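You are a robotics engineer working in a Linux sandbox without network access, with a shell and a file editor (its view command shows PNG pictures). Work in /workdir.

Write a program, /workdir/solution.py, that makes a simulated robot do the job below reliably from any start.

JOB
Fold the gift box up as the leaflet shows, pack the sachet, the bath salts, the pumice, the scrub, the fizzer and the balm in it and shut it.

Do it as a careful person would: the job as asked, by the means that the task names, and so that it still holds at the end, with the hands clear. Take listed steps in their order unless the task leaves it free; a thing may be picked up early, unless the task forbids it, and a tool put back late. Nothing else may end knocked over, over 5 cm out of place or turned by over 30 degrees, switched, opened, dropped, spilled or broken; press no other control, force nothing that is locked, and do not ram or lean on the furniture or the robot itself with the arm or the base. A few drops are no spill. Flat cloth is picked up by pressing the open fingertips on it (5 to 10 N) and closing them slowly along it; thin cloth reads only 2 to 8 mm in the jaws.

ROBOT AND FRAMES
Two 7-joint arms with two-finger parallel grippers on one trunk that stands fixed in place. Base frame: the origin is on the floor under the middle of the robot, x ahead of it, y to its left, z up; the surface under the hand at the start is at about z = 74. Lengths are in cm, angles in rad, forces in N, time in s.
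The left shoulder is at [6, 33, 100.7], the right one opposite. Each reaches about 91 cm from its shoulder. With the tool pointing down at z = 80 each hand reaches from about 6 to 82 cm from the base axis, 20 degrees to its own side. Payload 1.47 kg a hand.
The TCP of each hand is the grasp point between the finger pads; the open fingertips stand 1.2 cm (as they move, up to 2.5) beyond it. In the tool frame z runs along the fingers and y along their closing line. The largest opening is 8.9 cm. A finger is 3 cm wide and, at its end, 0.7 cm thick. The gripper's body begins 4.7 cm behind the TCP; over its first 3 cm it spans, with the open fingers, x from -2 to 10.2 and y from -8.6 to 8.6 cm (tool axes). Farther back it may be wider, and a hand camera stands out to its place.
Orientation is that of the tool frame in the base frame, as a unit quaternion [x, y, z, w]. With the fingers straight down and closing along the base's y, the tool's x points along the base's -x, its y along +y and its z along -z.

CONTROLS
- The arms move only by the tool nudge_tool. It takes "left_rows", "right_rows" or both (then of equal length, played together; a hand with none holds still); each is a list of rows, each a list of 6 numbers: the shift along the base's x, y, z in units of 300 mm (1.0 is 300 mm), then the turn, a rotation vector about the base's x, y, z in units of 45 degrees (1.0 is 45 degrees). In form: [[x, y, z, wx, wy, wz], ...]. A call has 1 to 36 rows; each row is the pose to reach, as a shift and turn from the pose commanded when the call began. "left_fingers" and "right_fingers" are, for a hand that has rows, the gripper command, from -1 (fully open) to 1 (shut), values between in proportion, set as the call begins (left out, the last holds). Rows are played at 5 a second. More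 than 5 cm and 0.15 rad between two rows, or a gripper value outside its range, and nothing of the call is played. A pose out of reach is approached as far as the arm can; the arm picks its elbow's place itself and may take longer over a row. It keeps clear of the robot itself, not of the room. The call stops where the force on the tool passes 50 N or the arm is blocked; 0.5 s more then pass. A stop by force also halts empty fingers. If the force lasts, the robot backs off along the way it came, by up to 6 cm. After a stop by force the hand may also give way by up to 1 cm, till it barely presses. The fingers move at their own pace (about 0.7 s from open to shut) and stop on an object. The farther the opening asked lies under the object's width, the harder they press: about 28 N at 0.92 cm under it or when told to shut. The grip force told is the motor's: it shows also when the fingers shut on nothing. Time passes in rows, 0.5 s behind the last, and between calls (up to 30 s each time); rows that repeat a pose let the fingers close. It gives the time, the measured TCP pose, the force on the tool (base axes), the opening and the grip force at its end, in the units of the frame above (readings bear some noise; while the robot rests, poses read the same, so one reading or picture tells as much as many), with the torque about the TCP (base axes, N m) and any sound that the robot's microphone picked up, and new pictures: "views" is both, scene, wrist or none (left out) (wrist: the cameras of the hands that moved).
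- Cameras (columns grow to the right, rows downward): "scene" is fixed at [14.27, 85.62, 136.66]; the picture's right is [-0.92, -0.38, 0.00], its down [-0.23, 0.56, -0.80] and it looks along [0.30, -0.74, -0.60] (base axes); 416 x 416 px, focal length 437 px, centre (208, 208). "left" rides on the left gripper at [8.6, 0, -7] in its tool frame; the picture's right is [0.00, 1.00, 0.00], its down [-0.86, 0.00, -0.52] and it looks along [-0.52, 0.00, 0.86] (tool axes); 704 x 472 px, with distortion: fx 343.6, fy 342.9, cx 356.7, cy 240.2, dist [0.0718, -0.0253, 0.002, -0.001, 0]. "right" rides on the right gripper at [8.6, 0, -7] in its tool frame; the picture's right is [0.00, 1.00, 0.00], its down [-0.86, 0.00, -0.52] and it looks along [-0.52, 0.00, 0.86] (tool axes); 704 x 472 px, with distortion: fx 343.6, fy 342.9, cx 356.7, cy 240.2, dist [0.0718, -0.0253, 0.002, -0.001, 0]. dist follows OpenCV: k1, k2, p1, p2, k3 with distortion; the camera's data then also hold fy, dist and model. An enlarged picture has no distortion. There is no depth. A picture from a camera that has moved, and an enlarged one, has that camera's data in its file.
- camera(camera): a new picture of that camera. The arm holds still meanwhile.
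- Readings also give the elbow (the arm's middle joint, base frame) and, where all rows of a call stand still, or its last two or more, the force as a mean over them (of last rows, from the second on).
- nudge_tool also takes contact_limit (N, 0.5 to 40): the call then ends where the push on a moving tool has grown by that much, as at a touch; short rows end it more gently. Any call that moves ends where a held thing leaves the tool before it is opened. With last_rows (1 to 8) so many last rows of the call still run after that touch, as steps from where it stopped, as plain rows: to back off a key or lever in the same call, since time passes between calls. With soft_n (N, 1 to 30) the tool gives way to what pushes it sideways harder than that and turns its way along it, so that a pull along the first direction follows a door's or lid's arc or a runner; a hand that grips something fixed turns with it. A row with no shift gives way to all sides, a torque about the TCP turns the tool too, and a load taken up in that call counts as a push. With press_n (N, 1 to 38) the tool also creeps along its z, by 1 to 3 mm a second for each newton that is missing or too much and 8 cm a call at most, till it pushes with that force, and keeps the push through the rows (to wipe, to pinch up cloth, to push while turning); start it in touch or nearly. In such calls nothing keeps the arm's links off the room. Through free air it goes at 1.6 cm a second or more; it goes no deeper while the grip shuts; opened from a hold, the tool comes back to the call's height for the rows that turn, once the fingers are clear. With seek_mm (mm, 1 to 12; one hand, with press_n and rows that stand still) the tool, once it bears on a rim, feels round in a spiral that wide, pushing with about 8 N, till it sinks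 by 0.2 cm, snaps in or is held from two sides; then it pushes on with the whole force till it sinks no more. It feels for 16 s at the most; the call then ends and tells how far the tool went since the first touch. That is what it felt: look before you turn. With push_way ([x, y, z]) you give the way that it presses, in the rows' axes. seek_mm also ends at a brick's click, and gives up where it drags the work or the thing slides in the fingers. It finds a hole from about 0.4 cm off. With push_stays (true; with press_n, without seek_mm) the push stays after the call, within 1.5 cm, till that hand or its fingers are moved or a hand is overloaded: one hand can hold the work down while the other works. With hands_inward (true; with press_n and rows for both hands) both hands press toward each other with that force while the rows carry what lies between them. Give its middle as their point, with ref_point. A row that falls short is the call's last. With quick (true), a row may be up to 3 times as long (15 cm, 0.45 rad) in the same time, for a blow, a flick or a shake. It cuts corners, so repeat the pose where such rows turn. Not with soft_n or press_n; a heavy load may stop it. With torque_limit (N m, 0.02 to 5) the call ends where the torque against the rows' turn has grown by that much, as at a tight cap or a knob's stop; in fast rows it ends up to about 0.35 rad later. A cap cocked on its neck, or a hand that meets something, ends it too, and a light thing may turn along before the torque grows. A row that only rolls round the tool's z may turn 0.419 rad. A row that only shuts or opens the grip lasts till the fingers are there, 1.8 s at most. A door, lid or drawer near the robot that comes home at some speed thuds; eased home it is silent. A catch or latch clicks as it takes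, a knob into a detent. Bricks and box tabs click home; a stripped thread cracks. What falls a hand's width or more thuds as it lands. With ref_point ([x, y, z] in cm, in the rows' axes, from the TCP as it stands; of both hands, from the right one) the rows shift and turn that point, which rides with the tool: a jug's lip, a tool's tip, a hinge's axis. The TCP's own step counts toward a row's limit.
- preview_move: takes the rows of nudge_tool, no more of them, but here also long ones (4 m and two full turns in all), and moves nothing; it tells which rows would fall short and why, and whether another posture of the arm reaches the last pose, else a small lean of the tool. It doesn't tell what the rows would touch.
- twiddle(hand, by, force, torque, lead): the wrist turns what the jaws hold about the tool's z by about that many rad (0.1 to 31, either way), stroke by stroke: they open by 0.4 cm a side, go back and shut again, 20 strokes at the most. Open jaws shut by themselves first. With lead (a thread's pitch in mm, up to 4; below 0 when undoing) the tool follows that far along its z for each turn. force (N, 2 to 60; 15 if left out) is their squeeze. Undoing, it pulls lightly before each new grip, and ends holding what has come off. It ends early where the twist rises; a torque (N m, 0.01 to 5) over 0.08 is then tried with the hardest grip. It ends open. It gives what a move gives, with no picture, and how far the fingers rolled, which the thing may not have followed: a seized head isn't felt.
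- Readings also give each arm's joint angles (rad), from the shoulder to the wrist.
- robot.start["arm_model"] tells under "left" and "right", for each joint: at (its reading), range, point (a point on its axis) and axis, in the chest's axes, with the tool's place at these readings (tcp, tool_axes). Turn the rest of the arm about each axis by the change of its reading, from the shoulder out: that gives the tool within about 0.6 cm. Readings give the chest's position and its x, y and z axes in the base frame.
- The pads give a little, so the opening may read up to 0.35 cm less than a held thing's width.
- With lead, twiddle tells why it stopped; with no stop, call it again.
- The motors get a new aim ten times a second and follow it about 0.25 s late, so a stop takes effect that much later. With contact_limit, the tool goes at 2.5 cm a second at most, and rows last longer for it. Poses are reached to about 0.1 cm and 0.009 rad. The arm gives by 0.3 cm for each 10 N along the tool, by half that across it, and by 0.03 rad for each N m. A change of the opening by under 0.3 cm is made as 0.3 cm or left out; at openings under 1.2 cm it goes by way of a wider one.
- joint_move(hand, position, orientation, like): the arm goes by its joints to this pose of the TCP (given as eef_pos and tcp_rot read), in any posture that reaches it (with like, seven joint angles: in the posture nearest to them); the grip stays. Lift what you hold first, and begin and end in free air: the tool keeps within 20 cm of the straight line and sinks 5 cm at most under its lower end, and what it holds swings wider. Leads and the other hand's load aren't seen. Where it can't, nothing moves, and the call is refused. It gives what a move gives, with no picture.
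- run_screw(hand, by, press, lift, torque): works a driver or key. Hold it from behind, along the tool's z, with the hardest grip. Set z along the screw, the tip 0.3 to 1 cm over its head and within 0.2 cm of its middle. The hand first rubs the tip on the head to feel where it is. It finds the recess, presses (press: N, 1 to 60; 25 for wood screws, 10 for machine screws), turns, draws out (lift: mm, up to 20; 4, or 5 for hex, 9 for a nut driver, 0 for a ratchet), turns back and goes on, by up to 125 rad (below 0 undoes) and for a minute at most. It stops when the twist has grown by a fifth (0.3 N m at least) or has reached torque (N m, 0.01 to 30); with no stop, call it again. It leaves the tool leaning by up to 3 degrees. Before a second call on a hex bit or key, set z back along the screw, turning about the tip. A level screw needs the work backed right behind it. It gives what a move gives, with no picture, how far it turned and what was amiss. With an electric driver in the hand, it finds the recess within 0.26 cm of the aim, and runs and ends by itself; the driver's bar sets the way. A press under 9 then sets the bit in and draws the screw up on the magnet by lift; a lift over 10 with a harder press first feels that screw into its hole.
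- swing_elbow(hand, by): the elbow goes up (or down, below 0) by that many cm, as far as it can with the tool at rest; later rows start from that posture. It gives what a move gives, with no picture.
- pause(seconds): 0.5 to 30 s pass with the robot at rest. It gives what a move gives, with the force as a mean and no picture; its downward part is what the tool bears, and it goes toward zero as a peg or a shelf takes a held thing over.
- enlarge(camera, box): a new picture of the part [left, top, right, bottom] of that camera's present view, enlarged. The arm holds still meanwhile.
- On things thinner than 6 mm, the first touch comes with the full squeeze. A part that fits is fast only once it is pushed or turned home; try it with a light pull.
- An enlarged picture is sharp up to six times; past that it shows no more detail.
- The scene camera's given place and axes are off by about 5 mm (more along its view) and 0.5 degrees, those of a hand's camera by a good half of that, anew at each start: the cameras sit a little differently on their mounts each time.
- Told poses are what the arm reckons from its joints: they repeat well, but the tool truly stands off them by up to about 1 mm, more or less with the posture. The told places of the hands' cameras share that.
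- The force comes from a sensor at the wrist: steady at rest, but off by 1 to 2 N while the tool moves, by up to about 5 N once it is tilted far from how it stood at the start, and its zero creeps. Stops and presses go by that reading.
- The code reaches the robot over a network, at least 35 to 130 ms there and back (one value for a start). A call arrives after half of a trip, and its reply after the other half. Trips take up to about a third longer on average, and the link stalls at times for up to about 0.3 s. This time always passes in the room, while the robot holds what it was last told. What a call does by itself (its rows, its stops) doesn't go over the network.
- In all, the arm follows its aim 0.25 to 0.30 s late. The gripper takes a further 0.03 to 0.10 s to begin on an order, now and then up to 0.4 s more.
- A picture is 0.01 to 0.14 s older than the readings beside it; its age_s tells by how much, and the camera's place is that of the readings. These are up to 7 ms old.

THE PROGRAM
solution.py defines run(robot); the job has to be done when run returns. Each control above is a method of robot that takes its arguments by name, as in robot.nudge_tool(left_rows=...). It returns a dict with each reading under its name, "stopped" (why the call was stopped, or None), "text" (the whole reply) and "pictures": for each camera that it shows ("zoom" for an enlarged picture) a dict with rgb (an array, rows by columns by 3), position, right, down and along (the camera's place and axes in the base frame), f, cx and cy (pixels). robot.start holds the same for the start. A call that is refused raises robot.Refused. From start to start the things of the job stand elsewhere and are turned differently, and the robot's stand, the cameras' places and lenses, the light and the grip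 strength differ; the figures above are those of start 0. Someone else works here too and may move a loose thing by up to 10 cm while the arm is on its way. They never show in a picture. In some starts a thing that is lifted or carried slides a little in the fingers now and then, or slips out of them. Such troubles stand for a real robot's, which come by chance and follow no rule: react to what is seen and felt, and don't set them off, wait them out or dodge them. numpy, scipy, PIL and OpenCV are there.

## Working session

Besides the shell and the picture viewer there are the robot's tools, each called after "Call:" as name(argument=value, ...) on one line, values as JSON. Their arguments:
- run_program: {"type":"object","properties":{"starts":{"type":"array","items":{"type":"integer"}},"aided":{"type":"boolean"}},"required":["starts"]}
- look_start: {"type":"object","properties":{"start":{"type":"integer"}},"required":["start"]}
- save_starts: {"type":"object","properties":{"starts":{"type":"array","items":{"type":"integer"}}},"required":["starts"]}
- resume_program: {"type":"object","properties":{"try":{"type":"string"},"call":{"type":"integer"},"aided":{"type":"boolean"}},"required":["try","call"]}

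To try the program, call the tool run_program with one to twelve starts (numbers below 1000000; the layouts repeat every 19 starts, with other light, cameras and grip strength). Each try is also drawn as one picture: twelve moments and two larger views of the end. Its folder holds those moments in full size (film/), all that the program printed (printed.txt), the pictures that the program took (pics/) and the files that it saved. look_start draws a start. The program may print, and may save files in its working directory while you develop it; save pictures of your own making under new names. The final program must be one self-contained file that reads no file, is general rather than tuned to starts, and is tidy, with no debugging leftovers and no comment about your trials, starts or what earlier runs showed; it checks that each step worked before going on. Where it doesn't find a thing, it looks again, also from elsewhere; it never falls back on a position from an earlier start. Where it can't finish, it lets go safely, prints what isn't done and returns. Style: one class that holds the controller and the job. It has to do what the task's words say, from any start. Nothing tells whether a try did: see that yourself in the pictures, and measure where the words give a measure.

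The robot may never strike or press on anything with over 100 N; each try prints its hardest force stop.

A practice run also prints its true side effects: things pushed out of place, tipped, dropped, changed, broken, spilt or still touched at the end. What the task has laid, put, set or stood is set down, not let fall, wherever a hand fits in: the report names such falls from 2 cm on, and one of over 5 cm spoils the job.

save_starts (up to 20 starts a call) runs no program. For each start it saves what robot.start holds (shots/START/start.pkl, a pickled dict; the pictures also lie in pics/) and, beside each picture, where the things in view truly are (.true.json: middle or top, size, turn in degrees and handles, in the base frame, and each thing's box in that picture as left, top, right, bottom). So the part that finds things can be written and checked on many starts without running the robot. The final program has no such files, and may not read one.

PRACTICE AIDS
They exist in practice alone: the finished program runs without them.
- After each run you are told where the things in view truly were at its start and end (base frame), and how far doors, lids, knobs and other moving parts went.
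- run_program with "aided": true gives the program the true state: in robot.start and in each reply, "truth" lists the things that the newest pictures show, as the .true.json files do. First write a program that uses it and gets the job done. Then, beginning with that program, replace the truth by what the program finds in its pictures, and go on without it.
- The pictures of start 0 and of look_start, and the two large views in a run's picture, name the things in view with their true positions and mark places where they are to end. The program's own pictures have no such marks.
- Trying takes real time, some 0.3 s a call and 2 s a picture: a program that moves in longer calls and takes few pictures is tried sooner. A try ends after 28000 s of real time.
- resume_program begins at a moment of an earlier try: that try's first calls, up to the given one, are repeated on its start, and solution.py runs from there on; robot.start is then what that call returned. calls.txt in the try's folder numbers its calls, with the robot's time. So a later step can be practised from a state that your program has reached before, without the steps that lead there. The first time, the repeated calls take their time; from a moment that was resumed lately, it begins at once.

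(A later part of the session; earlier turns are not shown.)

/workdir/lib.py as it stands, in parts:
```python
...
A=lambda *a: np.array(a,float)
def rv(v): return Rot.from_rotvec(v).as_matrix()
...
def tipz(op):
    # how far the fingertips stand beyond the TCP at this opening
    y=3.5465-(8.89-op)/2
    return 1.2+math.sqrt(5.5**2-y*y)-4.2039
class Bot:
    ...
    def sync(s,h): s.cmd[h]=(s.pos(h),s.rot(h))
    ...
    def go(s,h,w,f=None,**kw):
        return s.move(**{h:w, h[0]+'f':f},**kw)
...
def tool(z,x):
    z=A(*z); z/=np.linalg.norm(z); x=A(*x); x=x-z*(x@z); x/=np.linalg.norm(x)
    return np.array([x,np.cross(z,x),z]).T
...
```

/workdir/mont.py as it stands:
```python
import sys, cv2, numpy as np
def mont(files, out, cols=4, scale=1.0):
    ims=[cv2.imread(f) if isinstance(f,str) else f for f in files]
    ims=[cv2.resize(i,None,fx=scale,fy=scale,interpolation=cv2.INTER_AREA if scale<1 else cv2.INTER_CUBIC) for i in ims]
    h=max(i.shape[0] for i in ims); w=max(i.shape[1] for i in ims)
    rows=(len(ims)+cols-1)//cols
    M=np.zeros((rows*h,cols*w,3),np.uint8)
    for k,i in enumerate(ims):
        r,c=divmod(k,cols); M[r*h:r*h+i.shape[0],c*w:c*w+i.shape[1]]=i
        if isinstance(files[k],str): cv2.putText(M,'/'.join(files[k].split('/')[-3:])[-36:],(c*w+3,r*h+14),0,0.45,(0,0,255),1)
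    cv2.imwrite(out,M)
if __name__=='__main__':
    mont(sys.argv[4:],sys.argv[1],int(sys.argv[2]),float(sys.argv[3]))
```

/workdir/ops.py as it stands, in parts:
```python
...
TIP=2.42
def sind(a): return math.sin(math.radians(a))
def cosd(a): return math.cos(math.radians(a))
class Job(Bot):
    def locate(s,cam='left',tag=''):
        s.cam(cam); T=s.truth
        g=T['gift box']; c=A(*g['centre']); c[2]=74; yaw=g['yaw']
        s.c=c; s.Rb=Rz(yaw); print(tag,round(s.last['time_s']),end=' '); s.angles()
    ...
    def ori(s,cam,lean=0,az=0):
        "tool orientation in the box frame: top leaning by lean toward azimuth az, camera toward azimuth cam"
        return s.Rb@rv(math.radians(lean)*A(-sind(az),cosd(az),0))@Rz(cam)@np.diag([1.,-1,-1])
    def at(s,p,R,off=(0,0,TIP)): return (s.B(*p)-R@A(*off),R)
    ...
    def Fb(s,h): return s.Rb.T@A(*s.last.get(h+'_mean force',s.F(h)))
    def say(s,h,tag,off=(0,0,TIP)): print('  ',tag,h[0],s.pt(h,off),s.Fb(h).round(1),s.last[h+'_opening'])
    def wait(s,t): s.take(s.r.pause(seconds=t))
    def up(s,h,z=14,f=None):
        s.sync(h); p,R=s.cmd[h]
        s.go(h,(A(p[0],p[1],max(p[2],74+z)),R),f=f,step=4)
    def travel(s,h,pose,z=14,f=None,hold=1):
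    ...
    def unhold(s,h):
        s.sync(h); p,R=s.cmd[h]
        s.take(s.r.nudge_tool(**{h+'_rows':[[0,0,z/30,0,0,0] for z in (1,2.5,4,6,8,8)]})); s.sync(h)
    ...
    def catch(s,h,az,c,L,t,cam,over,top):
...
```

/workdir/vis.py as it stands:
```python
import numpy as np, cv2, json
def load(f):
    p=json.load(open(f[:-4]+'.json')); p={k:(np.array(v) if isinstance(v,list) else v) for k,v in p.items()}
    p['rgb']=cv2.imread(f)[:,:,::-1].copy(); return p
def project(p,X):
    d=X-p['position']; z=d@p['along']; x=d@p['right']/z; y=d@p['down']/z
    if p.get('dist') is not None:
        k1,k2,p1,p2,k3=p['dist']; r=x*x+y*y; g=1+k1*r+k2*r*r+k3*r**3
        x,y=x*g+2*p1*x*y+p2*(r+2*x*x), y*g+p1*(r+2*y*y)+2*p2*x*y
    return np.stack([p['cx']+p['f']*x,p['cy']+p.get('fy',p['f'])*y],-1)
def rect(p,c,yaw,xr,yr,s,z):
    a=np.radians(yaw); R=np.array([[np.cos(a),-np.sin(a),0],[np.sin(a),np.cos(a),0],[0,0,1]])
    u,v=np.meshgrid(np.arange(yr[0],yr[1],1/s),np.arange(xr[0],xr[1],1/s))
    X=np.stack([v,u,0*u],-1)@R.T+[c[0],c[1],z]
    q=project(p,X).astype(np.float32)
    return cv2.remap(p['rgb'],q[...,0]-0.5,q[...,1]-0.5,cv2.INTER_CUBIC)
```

View /workdir/v/a.png

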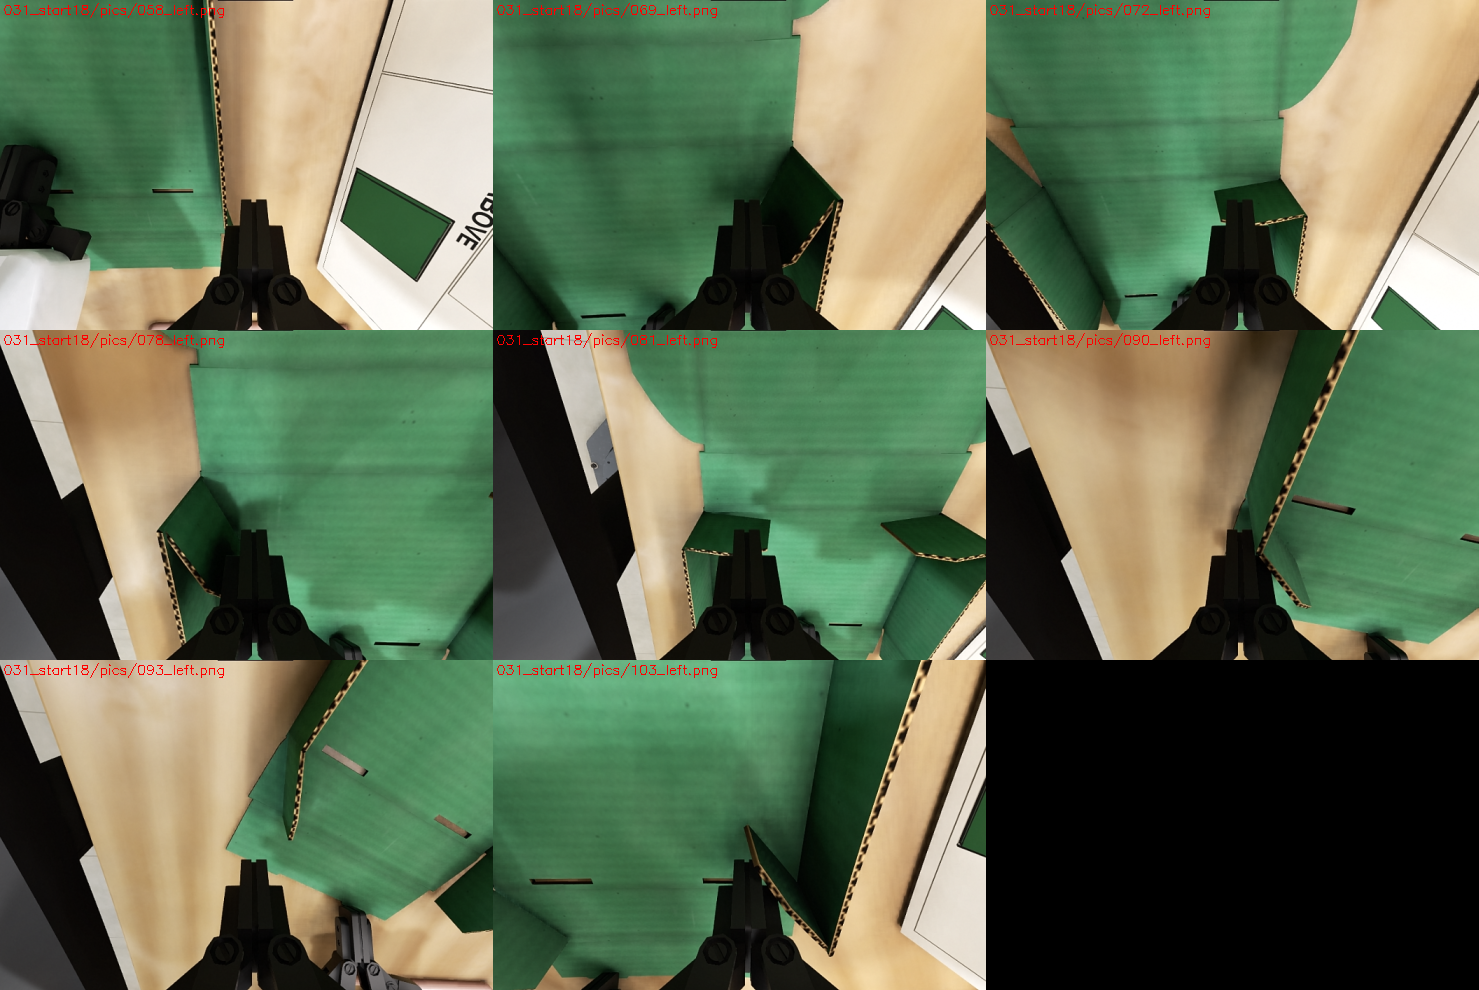

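```bash
cd /workdir && cat >> ops.py <<'E'
    def hold3(s,h,x,y,R,op=6,force=25,z=14):
        M=s.Rb.T@R
        low=0.3+1.6*abs(M[2,0])+(0.6+op/2)*abs(M[2,1])
        s.travel(h,s.at((x,y,low+0.3),R,(0,0,tipz(op))),f=op,z=z)
        s.go(h,s.cmd[h],hold=4,press_n=9,push_way=[0,0,-1])
        s.go(h,s.cmd[h],hold=6,press_n=force,push_way=[0,0,-1],push_stays=True); s.sync(h); s.say(h,'hold',(0,0,tipz(op)))
    def ear2(s,k,e,h,R,a0=-20,top=150):
        hy=7.8*e; r=4.3
        def arc(a,gap=0):
            d=A(-k*sind(a),e*cosd(a),0); n=A(k*cosd(a),e*sind(a),0)
            ax=s.Rb.T@R
            t=max(1.6*abs(n@ax[:,0])+0.6*abs(n@ax[:,1]),0.85*abs(n@ax[:,0])+1.3*abs(n@ax[:,1]))
            p=A(9.65*k,hy,0)+d*r+n*(t+0.15+gap)
            return s.at((p[0]+k*0.3,p[1],2.6),R)
        s.travel(h,arc(a0,1.2),z=10,f=0)
        s.go(h,[arc(a) for a in range(a0,top+1,10)],hold=2); s.say(h,'ear')
        s.wait(6)
        s.go(h,[arc(a) for a in range(top-10,59,-20)]); s.up(h,10); s.locate(h,'ear')
    def seat(s,k,h,R):
        a=s.truth['gift box '+('left' if k<0 else 'right')+' side']['now']
        def p(a,d=0): return s.at((k*(9.65+4.65*cosd(a)-3.6*sind(a)),-7.8,0.15+4.65*sind(a)+3.6*cosd(a)+d),R)
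        s.travel(h,p(a,0.5),z=10,f=0)
        s.go(h,[p(b) for b in np.linspace(a,94,5)],hold=3); s.say(h,'seat'); s.up(h,10); s.locate(h,'seat')
E
cat > e9.py <<'E'
def run(robot):
    s=Job(robot); s.locate('left')
    s.unhold('right')
    s.travel('right',s.at((0,-22,14),s.ori(0)))
    s.hold3('left',0,3,s.ori(90,15,90))
    s.locate('left')
    s.ear2(-1,-1,'right',s.ori(-45,0),top=140)
    s.ear2(1,-1,'right',s.ori(-45,0),top=140)
    s.seat(1,'right',s.ori(-60)); s.seat(-1,'right',s.ori(-60))
    s.catch('right',-90,13.3,5.05,0,0,0.9,60)
E
cat lib.py ops.py e9.py > solution.py
```

```text
(no output)
```

Call:
resume_program(try="031_start18", call=62, aided=true)

```text
start 18: the program ran to its end; ended at 213 s after 36 calls; force stops 0; side effects: gift box is still touched; picture: runs/032_start18/film.png
truly, at the start (base frame, cm): gift box middle [42.1, 22.1, 74.1], turned 5.0 degrees; sachet middle [61.7, -12.1, 75.6], turned -85.0 degrees; gift box inside top [42.1, 22.3, 74.3], turned 5.0 degrees; bath salts middle [44.2, -20.8, 75.7], turned -94.0 degrees; pumice middle [52.9, -12.0, 75.5], turned -89.0 degrees; scrub middle [44.1, -12.2, 75.6], turned -97.0 degrees; fizzer middle [61.8, -20.8, 75.6], turned -89.0 degrees; balm middle [53.0, -20.8, 75.4], turned -79.0 degrees; gift box front wall middle [43.1, 11.6, 74.1], turned to -0.0 degrees (shut 90.0, open 0.0); gift box wall top middle [43.3, 8.9, 74.1], turned to -0.0 degrees (shut 90.0, open 0.0); gift box left side middle [30.1, 21.0, 74.1], turned to 0.0 degrees (shut 90.0, open 0.0); gift box right side middle [54.1, 23.2, 74.1], turned to 0.0 degrees (shut 90.0, open 0.0); gift box inner wall middle [43.6, 6.2, 74.1], turned to 0.0 degrees (shut 90.0, open 0.0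); gift box back wall middle [41.1, 32.7, 74.1], turned to -0.0 degrees (shut 90.0, open 0.0); gift box left front ear middle [31.1, 10.3, 74.1], turned to -0.0 degrees (shut 90.0, open 0.0); gift box right front ear middle [55.1, 12.5, 74.1], turned to -0.0 degrees (shut 90.0, open 0.0)
truly, at the end (base frame, cm): gift box middle [39.6, 22.5, 74.1], turned 3.0 degrees; sachet middle [61.7, -12.1, 75.6], turned -85.0 degrees; gift box inside top [39.6, 22.7, 74.3], turned 3.0 degrees; pumice middle [52.9, -12.0, 75.5], turned -89.0 degrees; fizzer middle [61.8, -20.8, 75.6], turned -89.0 degrees; gift box inner wall middle [40.4, 6.8, 75.3], turned to 13.8 degrees (shut 90.0, open 0.0); gift box back wall middle [39.0, 33.1, 74.2], turned to 0.0 degrees (shut 90.0, open 0.0); gift box right back ear middle [46.3, 30.6, 76.7], turned to 91.1 degrees (shut 90.0, open 0.0); gift box wall top middle [40.3, 9.2, 74.2], turned to 11.4 degrees (shut 90.0, open 0.0); gift box left back ear middle [32.2, 29.9, 76.6], turned to 91.2 degrees (shut 90.0, open 0.0); gift box front wall middle [40.2, 11.9, 74.1], turned to -0.0 degrees (shut 90.0, open 0.0); gift box right side middle [49.4, 23.0, 76.6], turned to 87.0 degrees (shut 90.0, open 0.0); gift box left side middle [30.0, 22.0, 76.6], turned to 89.9 degrees (shut 90.0, open 0.0); gift box left front ear middle [33.3, 13.9, 76.6], turned to 82.3 degrees (shut 90.0, open 0.0); gift box right front ear middle [46.9, 14.6, 76.7], turned to 80.0 degrees (shut 90.0, open 0.0); gift box lid middle [38.5, 43.1, 74.2], turned to -0.0 degrees (shut 90.0, open 0.0)
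truly, parts that move: gift box front wall turns from 90 (shut) to 0 (open) degrees: -0 at the start, -0 to 2.4 on the way, -0 at the end; gift box wall top turns from 90 (shut) to 0 (open) degrees: -0 at the start, -0 to 30.2 on the way, 11.4 at the end; gift box left side turns from 90 (shut) to 0 (open) degrees: 0 at the start, 0 to 150.9 on the way, 89.9 at the end; gift box right side turns from 90 (shut) to 0 (open) degrees: 0 at the start, 0 to 146.1 on the way, 87 at the end; gift box inner wall turns from 90 (shut) to 0 (open) degrees: 0 at the start, 0 to 34.3 on the way, 13.8 at the end; gift box back wall turns from 90 (shut) to 0 (open) degrees: -0 at the start, -0 to -0 on the way, 0 at the end; gift box left front ear turns from 90 (shut) to 0 (open) degrees: -0 at the start, -45.7 to 142 on the way, 82.3 at the end; gift box right front ear turns from 90 (shut) to 0 (open) degrees: -0 at the start, -27.9 to 137.2 on the way, 80 at the end
 142   ANG fw:0 lbe:91 lfe:-22 rfe:-12 rs:77 [39.4, 22.4, 74.1] 3.0 0
   hold l [0.18 3.   0.5 ] [-5.6  1.3 24.3] 6.33
 154   ANG fw:0 lbe:91 lfe:-22 ls:80 rbe:91 rfe:-12 rs:77 [39.4, 22.4, 74.1] 3.0 0
   ear r [-5.89 -5.68  2.65] [0.1 0.2 0.4] 0.0
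ear 170   ANG lbe:91 lfe:82 ls:84 rbe:91 rfe:-12 rs:77 [39.5, 22.3, 74.1] 3.0 0
   ear r [ 6.01 -5.56  2.64] [-0.3 -0.   0.2] 0.0
ear 186   ANG lbe:91 lfe:82 ls:84 rbe:91 rfe:80 rs:82 [39.5, 22.3, 74.1] 3.0 0
   seat r [ 5.79 -7.78  4.67] [0.2 0.2 1.9] 0.0
seat 190   ANG lbe:91 lfe:82 ls:84 rbe:91 rfe:80 rs:87 [39.5, 22.3, 74.1] 3.0 0
   seat r [-5.83 -7.81  4.66] [-2.  -0.4  4.3] 0.0
seat 195   ANG lbe:91 lfe:82 ls:89 rbe:91 rfe:80 rs:87 [39.5, 22.3, 74.1] 3.0 0
before 198   ANG lbe:91 lfe:82 ls:89 rbe:91 rfe:80 rs:87 [39.5, 22.3, 74.1] 3.0 0
   edge r [  0.17 -18.15   0.05] [-1.6 -7.4  6.1] 8.93
   up r [  0.16 -17.97   1.15] [  0.1 -11.3   0.9] 8.93
   lift r [  0.25 -15.26   4.55] [-0.6 -7.7  8. ] 8.93
lifted 213   ANG iw:13 lbe:91 lfe:82 ls:89 rbe:91 rfe:80 rs:87 wt:11 [39.6, 22.5, 74.1] 3.0 0
```

```bash
cd /workdir && cat >> ops.py <<'E'
    def front(s):
        h='right'; R=s.ori(0); op=4.2; tz=tipz(op)
        sg=np.sign((s.Rb@A(0,1,0))@R[:,1])
        P=(0,sg*(op/2+0.6),tz); Q=(0,sg*op/2,tz)
        a1,a2,a3=[s.truth['gift box '+n]['now'] for n in ('front wall','wall top','inner wall')]
        E=sum(l*A(cosd(a),sind(a)) for l,a in ((4.8,a1),(0.7,a1+a2),(4.7,a1+a2+a3)))
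        L=np.linalg.norm(E)-0.25; a0=math.degrees(math.atan2(E[1],E[0])); print(L,a0)
        def edge(a): return s.at((0,-8.15-L*cosd(a)-0.7+0.4,L*sind(a)-1.6),R,P)
        s.go(h,[s.at((0,-19.5,8),R,P)],f=op,hold=1)
        s.go(h,[s.at((0,-19.3,0.4),R,P)]+[edge(a) for a in np.linspace(max(a0,12),100,16)],hold=2); s.say(h,'100',P); s.locate(h)
        def over(a,r=3.7): return s.at((0,-7.9+r*sind(a)-0.2*cosd(a),5.0+r*cosd(a)+0.3*sind(a)),R,P)
        for W in ([over(a,3.6) for a in (30,40,50,60)],[over(a) for a in (70,80,90)]):
            s.go(h,W,hold=2); s.say(h,'over',P); s.locate(h)
        for z in (4.3,3.3,2.3,1.3):
            s.go(h,s.at((0,-4.6,z),R,Q),step=0.4,hold=2); s.say(h,'down',Q); s.locate(h)
            if s.Fb(h)[2]>18: return
        for op2 in (3.2,2.2,1.5,0):
            s.go(h,s.at((0,-8.4+max(op2,1.1)/2,1.3),R,(0,0,tipz(op2))),f=op2,hold=3); s.say(h,'pinch'); s.locate(h); print([l for l in s.last['text'].split('\n') if 'ound' in l or 'lick' in l])
        s.go(h,s.cmd[h],f=3,hold=3); s.up(h,12); s.locate(h)
E
cat > e9.py <<'E'
def run(robot):
    s=Job(robot); s.locate('left'); s.locate('right')
    s.front()
E
cat lib.py ops.py e9.py > solution.py; tail -2 runs/032_start18/calls.txt
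```

```text
97 212.7 s nudge_tool
98 212.8 s camera
```

Call:
resume_program(try="032_start18", call=98, aided=true)

```text
start 18: the program ran to its end; ended at 240 s after 28 calls; force stops 0; side effects: gift box is still touched; picture: runs/033_start18/film.png
truly, at the start (base frame, cm): gift box middle [42.1, 22.1, 74.1], turned 5.0 degrees; sachet middle [61.7, -12.1, 75.6], turned -85.0 degrees; gift box inside top [42.1, 22.3, 74.3], turned 5.0 degrees; bath salts middle [44.2, -20.8, 75.7], turned -94.0 degrees; pumice middle [52.9, -12.0, 75.5], turned -89.0 degrees; scrub middle [44.1, -12.2, 75.6], turned -97.0 degrees; fizzer middle [61.8, -20.8, 75.6], turned -89.0 degrees; balm middle [53.0, -20.8, 75.4], turned -79.0 degrees; gift box front wall middle [43.1, 11.6, 74.1], turned to -0.0 degrees (shut 90.0, open 0.0); gift box wall top middle [43.3, 8.9, 74.1], turned to -0.0 degrees (shut 90.0, open 0.0); gift box left side middle [30.1, 21.0, 74.1], turned to 0.0 degrees (shut 90.0, open 0.0); gift box right side middle [54.1, 23.2, 74.1], turned to 0.0 degrees (shut 90.0, open 0.0); gift box inner wall middle [43.6, 6.2, 74.1], turned to 0.0 degrees (shut 90.0, open 0.0); gift box back wall middle [41.1, 32.7, 74.1], turned to -0.0 degrees (shut 90.0, open 0.0); gift box left front ear middle [31.1, 10.3, 74.1], turned to -0.0 degrees (shut 90.0, open 0.0); gift box right front ear middle [55.1, 12.5, 74.1], turned to -0.0 degrees (shut 90.0, open 0.0)
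truly, at the end (base frame, cm): gift box middle [39.6, 22.4, 74.1], turned 3.0 degrees; sachet middle [61.7, -12.1, 75.6], turned -85.0 degrees; gift box inside top [39.6, 22.6, 74.3], turned 3.0 degrees; fizzer middle [61.8, -20.8, 75.6], turned -89.0 degrees; gift box inner wall middle [40.1, 13.5, 79.9], turned to 40.2 degrees (shut 90.0, open 0.0); gift box back wall middle [39.1, 33.0, 74.2], turned to 0.0 degrees (shut 90.0, open 0.0); gift box right back ear middle [46.3, 30.5, 76.7], turned to 91.1 degrees (shut 90.0, open 0.0); gift box wall top middle [40.2, 11.4, 78.3], turned to 55.2 degrees (shut 90.0, open 0.0); gift box left back ear middle [32.3, 29.8, 76.6], turned to 91.2 degrees (shut 90.0, open 0.0); gift box front wall middle [40.1, 12.8, 76.0], turned to 51.6 degrees (shut 90.0, open 0.0); gift box right side middle [49.4, 22.9, 76.6], turned to 86.8 degrees (shut 90.0, open 0.0); gift box left side middle [30.0, 21.9, 76.6], turned to 89.7 degrees (shut 90.0, open 0.0); gift box left front ear middle [33.3, 14.1, 76.6], turned to 87.1 degrees (shut 90.0, open 0.0); gift box right front ear middle [46.9, 14.7, 76.7], turned to 84.8 degrees (shut 90.0, open 0.0); gift box lid middle [38.6, 43.0, 74.2], turned to -0.0 degrees (shut 90.0, open 0.0); gift box right lid wing middle [49.6, 43.9, 74.2], turned to 0.1 degrees (shut 90.0, open 0.0)
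truly, parts that move: gift box front wall turns from 90 (shut) to 0 (open) degrees: -0 at the start, -0 to 90.7 on the way, 51.6 at the end; gift box wall top turns from 90 (shut) to 0 (open) degrees: -0 at the start, -0 to 97.7 on the way, 55.2 at the end; gift box left side turns from 90 (shut) to 0 (open) degrees: 0 at the start, 0 to 92 on the way, 89.7 at the end; gift box right side turns from 90 (shut) to 0 (open) degrees: 0 at the start, 0 to 92 on the way, 86.8 at the end; gift box inner wall turns from 90 (shut) to 0 (open) degrees: 0 at the start, 0 to 77.3 on the way, 40.2 at the end; gift box back wall turns from 90 (shut) to 0 (open) degrees: -0 at the start, -0 to -0 on the way, 0 at the end; gift box left front ear turns from 90 (shut) to 0 (open) degrees: -0 at the start, -22.6 to 142 on the way, 87.1 at the end; gift box right front ear turns from 90 (shut) to 0 (open) degrees: -0 at the start, -12.3 to 137.2 on the way, 84.8 at the end
 213   ANG iw:13 lbe:91 lfe:82 ls:89 rbe:91 rfe:80 rlw:0 rs:87 wt:11 [39.6, 22.5, 74.1] 3.0 0
 213   ANG iw:13 lbe:91 lfe:82 ls:89 rbe:91 rfe:80 rlw:0 rs:87 wt:11 [39.6, 22.5, 74.1] 3.0 0
9.721122427416594 12.390413569548937
   100 r [-0.04 -6.71  7.99] [-0.  -1.2  1.3] 4.12
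 219   ANG fw:83 iw:24 lbe:91 lfe:88 ls:85 rbe:91 rfe:88 rlw:0 rs:82 wt:23 [39.6, 22.5, 74.1] 3.0 0
   over r [ 0.09 -4.79  7.33] [ 1.1 -0.8  3.2] 4.17
 221   ANG fw:90 iw:29 lbe:91 lfe:91 ls:85 rbe:91 rfe:92 rlw:0 rs:82 wt:28 [39.6, 22.5, 74.1] 3.0 0
   over r [ 0.09 -4.    5.7 ] [0.5 0.4 4.8] 4.2
 223   ANG fw:90 iw:37 lbe:91 lfe:92 ls:85 rbe:91 rfe:95 rlw:0 rs:82 wt:48 [39.6, 22.5, 74.1] 3.0 0
   down r [ 0.07 -4.32  4.93] [-1.1 -1.3  7.8] 4.2
 225   ANG fw:90 iw:38 lbe:91 lfe:93 ls:85 rbe:91 rfe:96 rlw:0 rs:84 wt:58 [39.6, 22.5, 74.1] 3.0 0
   down r [ 0.11 -4.36  3.73] [0.6 0.8 4.5] 4.23
 226   ANG fw:90 iw:38 lbe:91 lfe:94 ls:87 rbe:91 rfe:94 rlw:0 rs:87 wt:77 [39.6, 22.5, 74.1] 3.0 0
   down r [ 0.1  -4.33  2.7 ] [0.6 1.2 4.6] 4.28
 228   ANG fw:90 iw:38 lbe:91 lfe:92 ls:89 rbe:91 rfe:92 rlw:0 rs:89 wt:92 [39.6, 22.5, 74.1] 3.0 0
   down r [ 0.13 -4.26  1.89] [1.4 2.2 5.5] 4.37
 230   ANG fw:90 iw:43 lbe:91 lfe:91 ls:90 rbe:91 rfe:91 rlw:0 rs:90 wt:97 [39.6, 22.5, 74.1] 3.0 0
   pinch r [ 0.09 -6.67  1.66] [ 0.3 -1.7  5.3] 3.19
 231   ANG fw:90 iw:48 lbe:91 lfe:90 ls:90 rbe:91 rfe:89 rlw:0 rs:90 wt:96 [39.6, 22.5, 74.1] 3.0 0
[]
   pinch r [ 0.07 -7.15  1.51] [2.  2.4 1.4] 2.35
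 233   ANG fw:89 iw:60 lbe:91 lfe:89 ls:90 rbe:91 rfe:89 rlw:0 rs:90 wt:97 [39.6, 22.5, 74.1] 3.0 0
[]
   pinch r [ 0.05 -7.31  1.53] [ 3.   5.3 -0.5] 2.13
 235   ANG fw:88 iw:70 lbe:91 lfe:89 ls:90 rbe:91 rfe:89 rlw:0 rs:90 wt:90 [39.6, 22.5, 74.1] 3.0 0
[]
   pinch r [ 0.06 -7.39  1.5 ] [2.7 5.3 0.6] 1.99
 236   ANG fw:88 iw:77 lbe:91 lfe:89 ls:90 rbe:91 rfe:89 rlw:0 rs:90 wt:86 [39.6, 22.4, 74.1] 3.0 0
[]
SHORT right 0.54 0.02 [1.023, 0.494, -0.086, 1.698, 0.045, 0.948, 0.871]
 240   ANG fw:51 iw:40 lbe:91 lfe:87 ls:89 rbe:91 rfe:84 rlw:0 rs:86 wt:55 [39.6, 22.4, 74.1] 3.0 0
```

```bash
cd /workdir && tail -16 runs/033_start18/calls.txt | tr '\n' ';'; cat > e9.py <<'E'
def run(robot):
    s=Job(robot); s.locate('right'); h='right'; R=s.ori(0)
    def snd(): print(s.last['right_gripper_force'],[l for l in s.last['text'].split('\n') if 'ound' in l or 'lick' in l or 'hear' in l])
    s.go(h,s.at((0,-6.8,0.6),R,(0,0,tipz(4.2))),hold=2); s.say(h,'down',(0,0,tipz(4.2)))
    for op2,y in ((3.0,-7),(0,-7.5),(0,-7.9),(0,-8.3),(0,-8.7)):
        s.go(h,s.at((0,y,0.6),R,(0,0,tipz(max(op2,1.5)))),f=op2,hold=5); s.say(h,'pinch'); snd(); s.locate(h)
        if s.last['right_opening']<1.3: break
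    s.sync(h); s.go(h,s.cmd[h],f=3,hold=3); s.up(h,12); s.locate(h)
E
cat lib.py ops.py e9.py > solution.py
```

```text
111 226.4 s camera;112 228.0 s nudge_tool;113 228.1 s camera;114 229.7 s nudge_tool;115 229.8 s camera;116 231.2 s nudge_tool;117 231.3 s camera;118 232.7 s nudge_tool;119 232.8 s camera;120 234.8 s nudge_tool;121 234.9 s camera;122 236.3 s nudge_tool;123 236.4 s camera;124 238.4 s nudge_tool;125 239.8 s nudge_tool;126 239.8 s camera;
```

Call:
resume_program(try="033_start18", call=115, aided=true)

```text
start 18: the program ran to its end; ended at 244 s after 15 calls; force stops 0; side effects: gift box is still touched; picture: runs/034_start18/film.png
truly, at the start (base frame, cm): gift box middle [42.1, 22.1, 74.1], turned 5.0 degrees; sachet middle [61.7, -12.1, 75.6], turned -85.0 degrees; gift box inside top [42.1, 22.3, 74.3], turned 5.0 degrees; bath salts middle [44.2, -20.8, 75.7], turned -94.0 degrees; pumice middle [52.9, -12.0, 75.5], turned -89.0 degrees; scrub middle [44.1, -12.2, 75.6], turned -97.0 degrees; fizzer middle [61.8, -20.8, 75.6], turned -89.0 degrees; balm middle [53.0, -20.8, 75.4], turned -79.0 degrees; gift box front wall middle [43.1, 11.6, 74.1], turned to -0.0 degrees (shut 90.0, open 0.0); gift box wall top middle [43.3, 8.9, 74.1], turned to -0.0 degrees (shut 90.0, open 0.0); gift box left side middle [30.1, 21.0, 74.1], turned to 0.0 degrees (shut 90.0, open 0.0); gift box right side middle [54.1, 23.2, 74.1], turned to 0.0 degrees (shut 90.0, open 0.0); gift box inner wall middle [43.6, 6.2, 74.1], turned to 0.0 degrees (shut 90.0, open 0.0); gift box back wall middle [41.1, 32.7, 74.1], turned to -0.0 degrees (shut 90.0, open 0.0); gift box left front ear middle [31.1, 10.3, 74.1], turned to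 -0.0 degrees (shut 90.0, open 0.0); gift box right front ear middle [55.1, 12.5, 74.1], turned to -0.0 degrees (shut 90.0, open 0.0)
truly, at the end (base frame, cm): gift box middle [39.7, 22.4, 74.1], turned 3.0 degrees; sachet middle [61.7, -12.1, 75.6], turned -85.0 degrees; gift box inside top [39.7, 22.6, 74.3], turned 3.0 degrees; fizzer middle [61.8, -20.8, 75.6], turned -89.0 degrees; gift box wall top middle [40.1, 14.6, 79.0], turned to 78.3 degrees (shut 90.0, open 0.0); gift box back wall middle [39.1, 33.0, 74.2], turned to 0.1 degrees (shut 90.0, open 0.0); gift box right back ear middle [46.2, 30.5, 76.5], turned to 91.1 degrees (shut 90.0, open 0.0); gift box inner wall middle [40.0, 15.0, 76.7], turned to 100.6 degrees (shut 90.0, open 0.0); gift box front wall middle [40.1, 14.3, 76.6], turned to 89.5 degrees (shut 90.0, open 0.0); gift box left back ear middle [32.3, 29.8, 76.5], turned to 91.2 degrees (shut 90.0, open 0.0); gift box right side middle [49.3, 22.9, 76.6], turned to 90.1 degrees (shut 90.0, open 0.0); gift box left side middle [30.0, 21.9, 76.6], turned to 90.3 degrees (shut 90.0, open 0.0); gift box left front ear middle [33.4, 14.3, 76.5], turned to 89.6 degrees (shut 90.0, open 0.0); gift box right front ear middle [46.8, 14.9, 76.5], turned to 89.6 degrees (shut 90.0, open 0.0); gift box lid middle [38.6, 43.0, 74.2], turned to -0.1 degrees (shut 90.0, open 0.0); gift box right lid wing middle [49.6, 43.9, 74.2], turned to 0.1 degrees (shut 90.0, open 0.0)
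truly, parts that move: gift box front wall turns from 90 (shut) to 0 (open) degrees: -0 at the start, -0 to 90.7 on the way, 89.5 at the end; gift box wall top turns from 90 (shut) to 0 (open) degrees: -0 at the start, -0 to 97.9 on the way, 78.3 at the end; gift box left side turns from 90 (shut) to 0 (open) degrees: 0 at the start, 0 to 90.3 on the way, 90.3 at the end; gift box right side turns from 90 (shut) to 0 (open) degrees: 0 at the start, 0 to 90.3 on the way, 90.1 at the end; gift box inner wall turns from 90 (shut) to 0 (open) degrees: 0 at the start, 0 to 109.5 on the way, 100.6 at the end; gift box back wall turns from 90 (shut) to 0 (open) degrees: -0 at the start, -0 to 0.1 on the way, 0.1 at the end; gift box left front ear turns from 90 (shut) to 0 (open) degrees: -0 at the start, -0 to 94.3 on the way, 89.6 at the end; gift box right front ear turns from 90 (shut) to 0 (open) degrees: -0 at the start, -0 to 96.5 on the way, 89.6 at the end
 230   ANG fw:90 iw:43 lbe:91 lfe:91 ls:90 rbe:91 rfe:91 rs:90 wt:97 [39.6, 22.5, 74.1] 3.0 0
   down r [-0.   -6.54  0.65] [0.8 4.7 5.8] 4.4
   pinch r [-0.03 -6.63  0.83] [0.7 4.4 7. ] 3.95
19.1 []
 233   ANG fw:88 iw:62 lbe:91 lfe:89 ls:90 rbe:91 rfe:89 rs:90 wt:96 [39.6, 22.5, 74.1] 3.0 0
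   pinch r [-0.   -7.25  1.42] [-1.9  1.4 16.4] 2.21
27.6 []
 235   ANG fw:88 iw:67 lbe:91 lfe:89 ls:90 rbe:91 rfe:89 rs:90 wt:93 [39.6, 22.5, 74.1] 3.0 0
   pinch r [ 0.01 -7.35  1.41] [-0.6  4.1 15.3] 1.96
27.6 []
 237   ANG fw:88 iw:79 lbe:91 lfe:89 ls:90 rbe:91 rfe:89 rs:90 wt:85 [39.6, 22.5, 74.1] 3.0 0
   pinch r [-0.   -7.52  1.42] [ 1.2  8.  13.4] 1.68
27.4 []
 239   ANG fw:88 iw:92 lbe:91 lfe:89 ls:90 rbe:91 rfe:89 rs:90 wt:77 [39.7, 22.5, 74.1] 3.0 0
   pinch r [-0.09 -7.86  1.37] [-0.1 10.1 13.1] 0.95
27.6 []
 241   ANG fw:89 iw:109 lbe:91 lfe:89 ls:90 rbe:91 rfe:89 rs:90 wt:70 [39.7, 22.5, 74.1] 3.0 0
SHORT right 1.64 0.02 [1.009, 0.49, -0.082, 1.731, 0.049, 0.934, 0.853]
 244   ANG bw:0 fw:89 iw:100 lbe:91 lfe:89 ls:90 l:0 rbe:91 rfe:89 rs:90 wt:78 [39.7, 22.4, 74.1] 3.0 0
```

```bash
cd /workdir && tail -2 runs/034_start18/calls.txt | tr '\n' ';'; cat > e9.py <<'E'
def run(robot):
    s=Job(robot); s.locate('right'); h='right'; R=s.ori(0)
    def snd(): print([l for l in s.last['text'].split('\n') if not l.startswith(('left','right','chest','time'))])
    s.go(h,s.at((0,-7.6,6.5),R),f=0,hold=2); s.go(h,s.at((0,-7.6,5.4),R),hold=2)
    for F in (8,16,30):
        s.go(h,s.cmd[h],hold=6,press_n=F,push_way=[0,0,-1]); s.say(h,'press'); snd(); s.locate(h); s.sync(h)
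    s.unhold(h); s.locate(h); s.unhold('left'); s.locate('left'); s.locate('scene')
E
cat lib.py ops.py e9.py > solution.py
```

```text
129 244.1 s nudge_tool;130 244.2 s camera;
```

Call:
resume_program(try="034_start18", call=130, aided=true)

```text
start 18: the program ran to its end; ended at 256 s after 14 calls; force stops 0; side effects: none; picture: runs/035_start18/film.png
truly, at the start (base frame, cm): gift box middle [42.1, 22.1, 74.1], turned 5.0 degrees; sachet middle [61.7, -12.1, 75.6], turned -85.0 degrees; gift box inside top [42.1, 22.3, 74.3], turned 5.0 degrees; bath salts middle [44.2, -20.8, 75.7], turned -94.0 degrees; pumice middle [52.9, -12.0, 75.5], turned -89.0 degrees; scrub middle [44.1, -12.2, 75.6], turned -97.0 degrees; fizzer middle [61.8, -20.8, 75.6], turned -89.0 degrees; balm middle [53.0, -20.8, 75.4], turned -79.0 degrees; gift box front wall middle [43.1, 11.6, 74.1], turned to -0.0 degrees (shut 90.0, open 0.0); gift box wall top middle [43.3, 8.9, 74.1], turned to -0.0 degrees (shut 90.0, open 0.0); gift box left side middle [30.1, 21.0, 74.1], turned to 0.0 degrees (shut 90.0, open 0.0); gift box right side middle [54.1, 23.2, 74.1], turned to 0.0 degrees (shut 90.0, open 0.0); gift box inner wall middle [43.6, 6.2, 74.1], turned to 0.0 degrees (shut 90.0, open 0.0); gift box back wall middle [41.1, 32.7, 74.1], turned to -0.0 degrees (shut 90.0, open 0.0); gift box left front ear middle [31.1, 10.3, 74.1], turned to -0.0 degrees (shut 90.0, open 0.0); gift box right front ear middle [55.1, 12.5, 74.1], turned to -0.0 degrees (shut 90.0, open 0.0)
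truly, at the end (base frame, cm): gift box middle [39.7, 22.4, 74.2], turned 3.0 degrees; gift box inside top [39.7, 22.6, 74.3], turned 3.0 degrees; pumice middle [52.9, -12.0, 75.5], turned -89.0 degrees; scrub middle [44.1, -12.2, 75.6], turned -97.0 degrees; fizzer middle [61.8, -20.8, 75.6], turned -89.0 degrees; gift box left back ear middle [32.4, 29.8, 76.5], turned to 91.2 degrees (shut 90.0, open 0.0); gift box wall top middle [40.1, 14.6, 78.9], turned to 93.8 degrees (shut 90.0, open 0.0); gift box back wall middle [39.2, 33.0, 74.2], turned to 0.1 degrees (shut 90.0, open 0.0); gift box right back ear middle [46.2, 30.5, 76.5], turned to 91.1 degrees (shut 90.0, open 0.0); gift box left side middle [30.0, 22.0, 76.6], turned to 90.3 degrees (shut 90.0, open 0.0); gift box right side middle [49.3, 22.9, 76.6], turned to 90.0 degrees (shut 90.0, open 0.0); gift box front wall middle [40.1, 14.3, 76.6], turned to 89.4 degrees (shut 90.0, open 0.0); gift box inner wall middle [40.0, 15.0, 76.5], turned to 85.3 degrees (shut 90.0, open 0.0); gift box lid middle [38.7, 43.0, 74.2], turned to -0.1 degrees (shut 90.0, open 0.0); gift box left lid wing middle [27.6, 42.8, 74.2], turned to 0.0 degrees (shut 90.0, open 0.0); gift box right lid wing middle [49.7, 43.9, 74.2], turned to 0.1 degrees (shut 90.0, open 0.0)
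truly, parts that move: gift box front wall turns from 90 (shut) to 0 (open) degrees: -0 at the start, -0 to 90.7 on the way, 89.4 at the end; gift box wall top turns from 90 (shut) to 0 (open) degrees: -0 at the start, -0 to 97.9 on the way, 93.8 at the end; gift box left side turns from 90 (shut) to 0 (open) degrees: 0 at the start, 0 to 90.3 on the way, 90.3 at the end; gift box right side turns from 90 (shut) to 0 (open) degrees: 0 at the start, 0 to 90.3 on the way, 90 at the end; gift box inner wall turns from 90 (shut) to 0 (open) degrees: 0 at the start, 0 to 109.5 on the way, 85.3 at the end; gift box back wall turns from 90 (shut) to 0 (open) degrees: -0 at the start, -0 to 0.1 on the way, 0.1 at the end; gift box left front ear turns from 90 (shut) to 0 (open) degrees: -0 at the start, -0 to -0 on the way, -0 at the end; gift box right front ear turns from 90 (shut) to 0 (open) degrees: -0 at the start, -0 to -0 on the way, -0 at the end
 244   ANG bw:0 fw:89 iw:100 lbe:91 ls:90 l:0 rbe:91 rlw:0 rs:90 wt:78 [39.7, 22.4, 74.1] 3.0 0
SOUND heard click, click
   press r [ 0.03 -7.5   5.17] [-1.9 -1.8  6.9] 0.0
['heard: click, click']
 249   ANG bw:0 fw:90 iw:97 lbe:91 ls:90 l:0 rbe:91 rlw:0 rs:90 wt:81 [39.7, 22.4, 74.1] 3.0 0
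   press r [ 0.03 -7.48  5.12] [-4.4 -4.8 14.6] 0.0
[]
 251   ANG bw:0 fw:90 iw:94 lbe:91 ls:90 l:0 rbe:91 rlw:0 rs:90 wt:85 [39.7, 22.4, 74.1] 3.0 0
   press r [ 0.11 -7.33  5.03] [-8.4 -9.7 27.9] 0.0
[]
 253   ANG bw:0 fw:90 iw:85 lbe:91 ls:90 l:0 rbe:91 rlw:0 rs:90 wt:93 [39.7, 22.4, 74.1] 3.0 0
 255   ANG bw:0 fw:89 iw:85 lbe:91 ls:90 l:0 rbe:91 rlw:0 rs:90 wt:93 [39.7, 22.4, 74.1] 3.0 0
 256   ANG bw:0 fw:89 iw:85 lbe:91 ls:90 l:0 rbe:91 rlw:0 rs:90 wt:93 [39.7, 22.4, 74.2] 3.0 0
 256   ANG bw:0 fw:89 iw:85 lbe:91 ls:90 l:0 rbe:91 rlw:0 rs:90 wt:93 [39.7, 22.4, 74.2] 3.0 0
```

```bash
cd /workdir && ls runs/035_start18/pics/ | grep png | tr '\n' ' '; tail -1 runs/035_start18/calls.txt; python3 - <<'E'
from vis import *
import glob
from mont import mont
p=load('runs/031_start18/pics/072_left.png')
ims=[]
for f in sorted(glob.glob('runs/013_start16/pics/*left.png')):
    print(f)
import json
E
python3 mont.py v/a.png 3 0.7 $(ls runs/013_start16/pics/*.png | head -9)
```

```text
164_right.png 165_right.png 169_right.png 171_right.png 173_right.png 175_right.png 178_left.png 179_scene.png 144 256.2 s camera
runs/013_start16/pics/000_left.png
runs/013_start16/pics/004_left.png
```

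View /workdir/v/a.png

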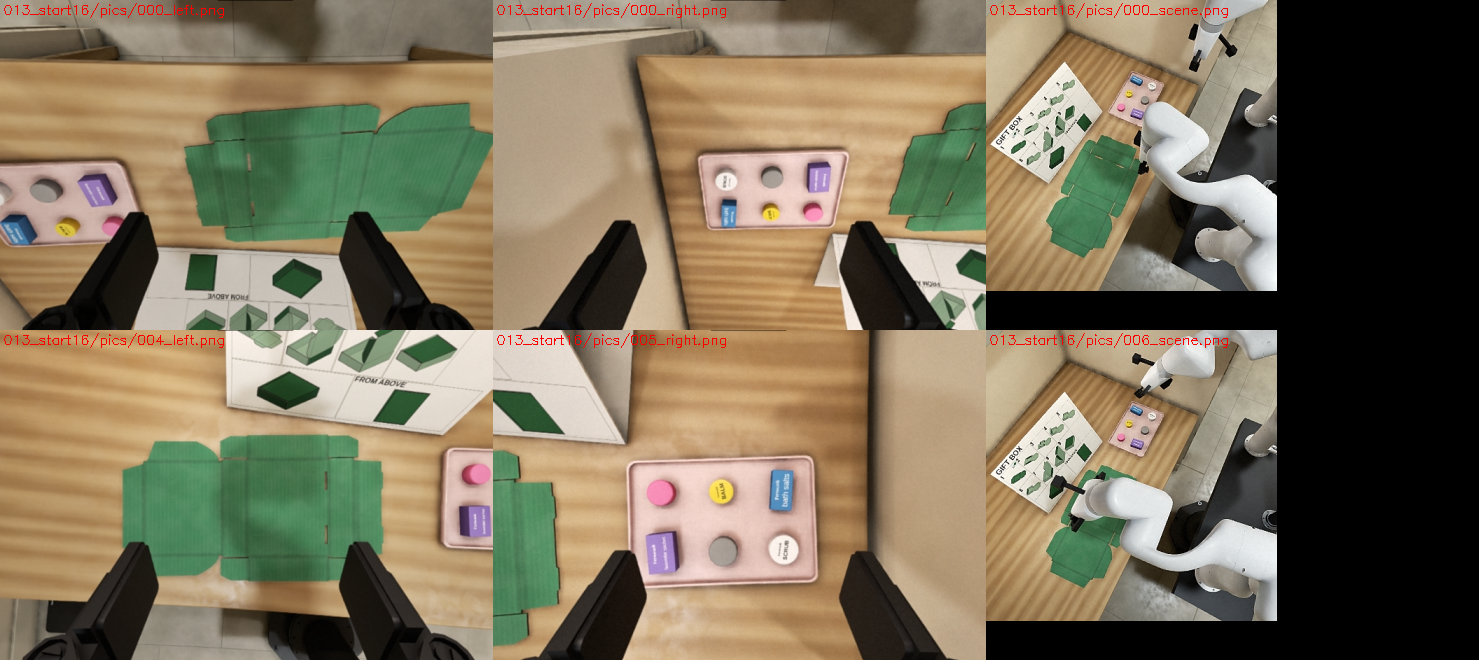

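```bash
cd /workdir && python3 - <<'E'
from vis import *
from mont import mont
ims=[]
for f,c,yaw in (('runs/035_start18/pics/178_left.png',(39.7,22.4),3),('runs/031_start18/pics/081_left.png',(39.4,22.4),3)):
    p=load(f); s=30
    im=rect(p,c,yaw,(-15,-3),(10,34),s,74.3)[:,:,::-1].copy()
    for x in range(-15,-3): cv2.line(im,(0,(x+15)*s),(8,(x+15)*s),(0,0,255)); cv2.putText(im,str(x),(10,(x+15)*s+4),0,0.35,(0,0,255))
    for y in range(10,34): cv2.line(im,((y-10)*s,0),((y-10)*s,8),(0,0,255)); cv2.putText(im,str(y),((y-10)*s-6,20),0,0.35,(0,0,255))
    ims.append(im)
p=load('runs/013_start16/pics/004_left.png'); s=30
im=rect(p,(58.4,28.8),4,(4,16),(10,34),s,74.3)[:,:,::-1].copy(); ims.append(im)
mont(ims,'v/a.png',1)
E
```

```text
(no output)
```

View /workdir/v/a.png

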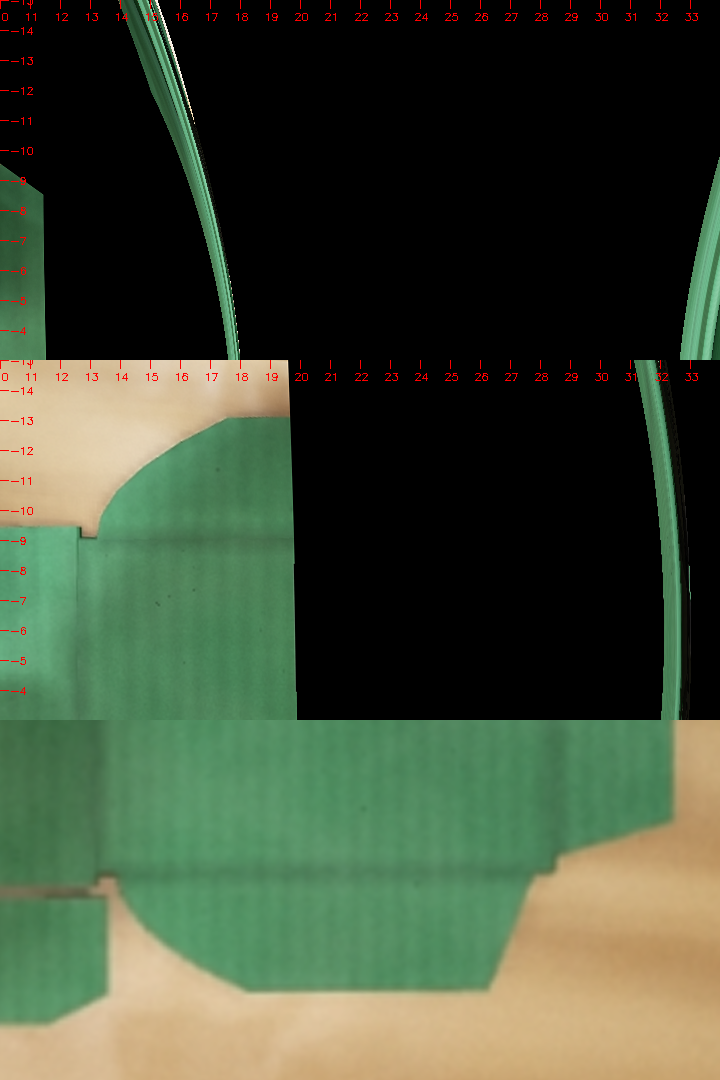

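```bash
cd /workdir && cat >> ops.py <<'E'
    def chain(s,*parts):
        "rotation and shift of the last panel; parts: (hinge point, outward direction, angle)"
        R=np.eye(3); t=np.zeros(3)
        for p,u,a in parts:
            p=A(*p,0.15); Q=rv(np.cross(A(*u,0),A(0,0,1))*math.radians(a))
            t=t+R@(p-Q@p); R=R@Q
        return R,t
    def lidparts(s,b,l): return [((0,8.15),(0,1),b),((0,12.95),(0,1),l)]
    def ang(s,n): return s.truth['gift box '+n]['now']
    def pinchfront(s):
        R=s.ori(0)
        s.travel('right',s.at((0,-7.8,2.0),R),f=3)
        s.go('right',s.cmd['right'],f=0,hold=4); s.say('right','pinch')
    def back(s):
        h='left'; R=s.ori(0); f0=s.ang('lid flap')
        sg=np.sign((s.Rb@A(0,-1,0))@R[:,1]); P=(0,sg*0.6,TIP)
        def edge(b):
            Q,t=s.chain(*s.lidparts(b,0.8*b),((0,28.3),(0,1),f0+0.15*b))
            return Q@A(0,32.3,0)+t
        s.go(h,[s.at((0,34,6),R,P)],f=0,hold=1)
        W=[s.at((0,33.5,0.5),R,P)]+[s.at(edge(b)+A(0,0.3,-1.8),R,P) for b in np.arange(1,31,2.0)]
        s.go(h,W,hold=1); s.say(h,'30',P); s.locate(h)
        def crease(b):
            Q,t=s.chain(*s.lidparts(b,0.8*b))
            return Q@A(0,27.5,0)+t
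        s.go(h,[s.at(crease(b)+A(0,0.7,0),R,P) for b in (35,40,45,50)],hold=1); s.say(h,'50',P); s.locate(h)
        s.go(h,[s.at((0,11.8,12),s.ori(0,25,90)),s.at((0,11,4.2),s.ori(0,45,90))],hold=1); s.say(h,'low'); s.locate(h)
        s.go(h,s.at((0,8.6,4.2),s.ori(0,45,90)),step=0.5,hold=1); s.say(h,'up'); s.wait(6); s.locate(h)
        s.go(h,[s.at((0,16,4.2),s.ori(0,45,90)),s.at((0,26,10),s.ori(0,45,90)),s.at((0,26,28),s.ori(0,15,90))],hold=1); s.locate(h,'back')
    def wing(s,k,top=135,tilt=20):
        h='left'; b,l=s.ang('back wall'),s.ang('lid')
        def pose(a,back=0):
            Q,t=s.chain(*s.lidparts(b,l),((9.18*k,20),(k,0),a))
            z=-(Q@A(k*sind(tilt),cosd(tilt),0)); x=Q@A(1,0,0)
            R=s.Rb@tool(z,x)
            return s.at(Q@A(k*11.9,24.2,0.15)+t-z*back,R)
        s.travel(h,pose(0,7),z=28,f=5)
        s.go(h,pose(0),hold=1); s.go(h,pose(0),f=0,hold=4); s.say(h,'grip')
        for a0,a1 in ((0,100),(100,top)):
            s.go(h,[pose(a) for a in np.linspace(a0,a1,1+round((a1-a0)/6))[1:]],hold=2); s.say(h,a1); print(s.last['left_moment'],s.last['left_joint angles']); s.locate(h)
        s.wait(8); s.locate(h)
        s.go(h,[pose(a) for a in np.linspace(top,85,8)[1:]],hold=1)
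        s.go(h,pose(85),f=2.5,hold=2); s.go(h,pose(85,9),hold=1); s.locate(h,'wing')
E
cat > e9.py <<'E'
def run(robot):
    s=Job(robot); s.locate('left')
    s.travel('left',s.at((0,30,14),s.ori(0)))
    s.pinchfront()
    s.catch('left',90,28.3,4.0,0,0,0.7,60)
    s.back()
    s.wing(1)
    s.wing(-1)
    s.locate('scene')
E
cat lib.py ops.py e9.py > solution.py
```

```text
(no output)
```

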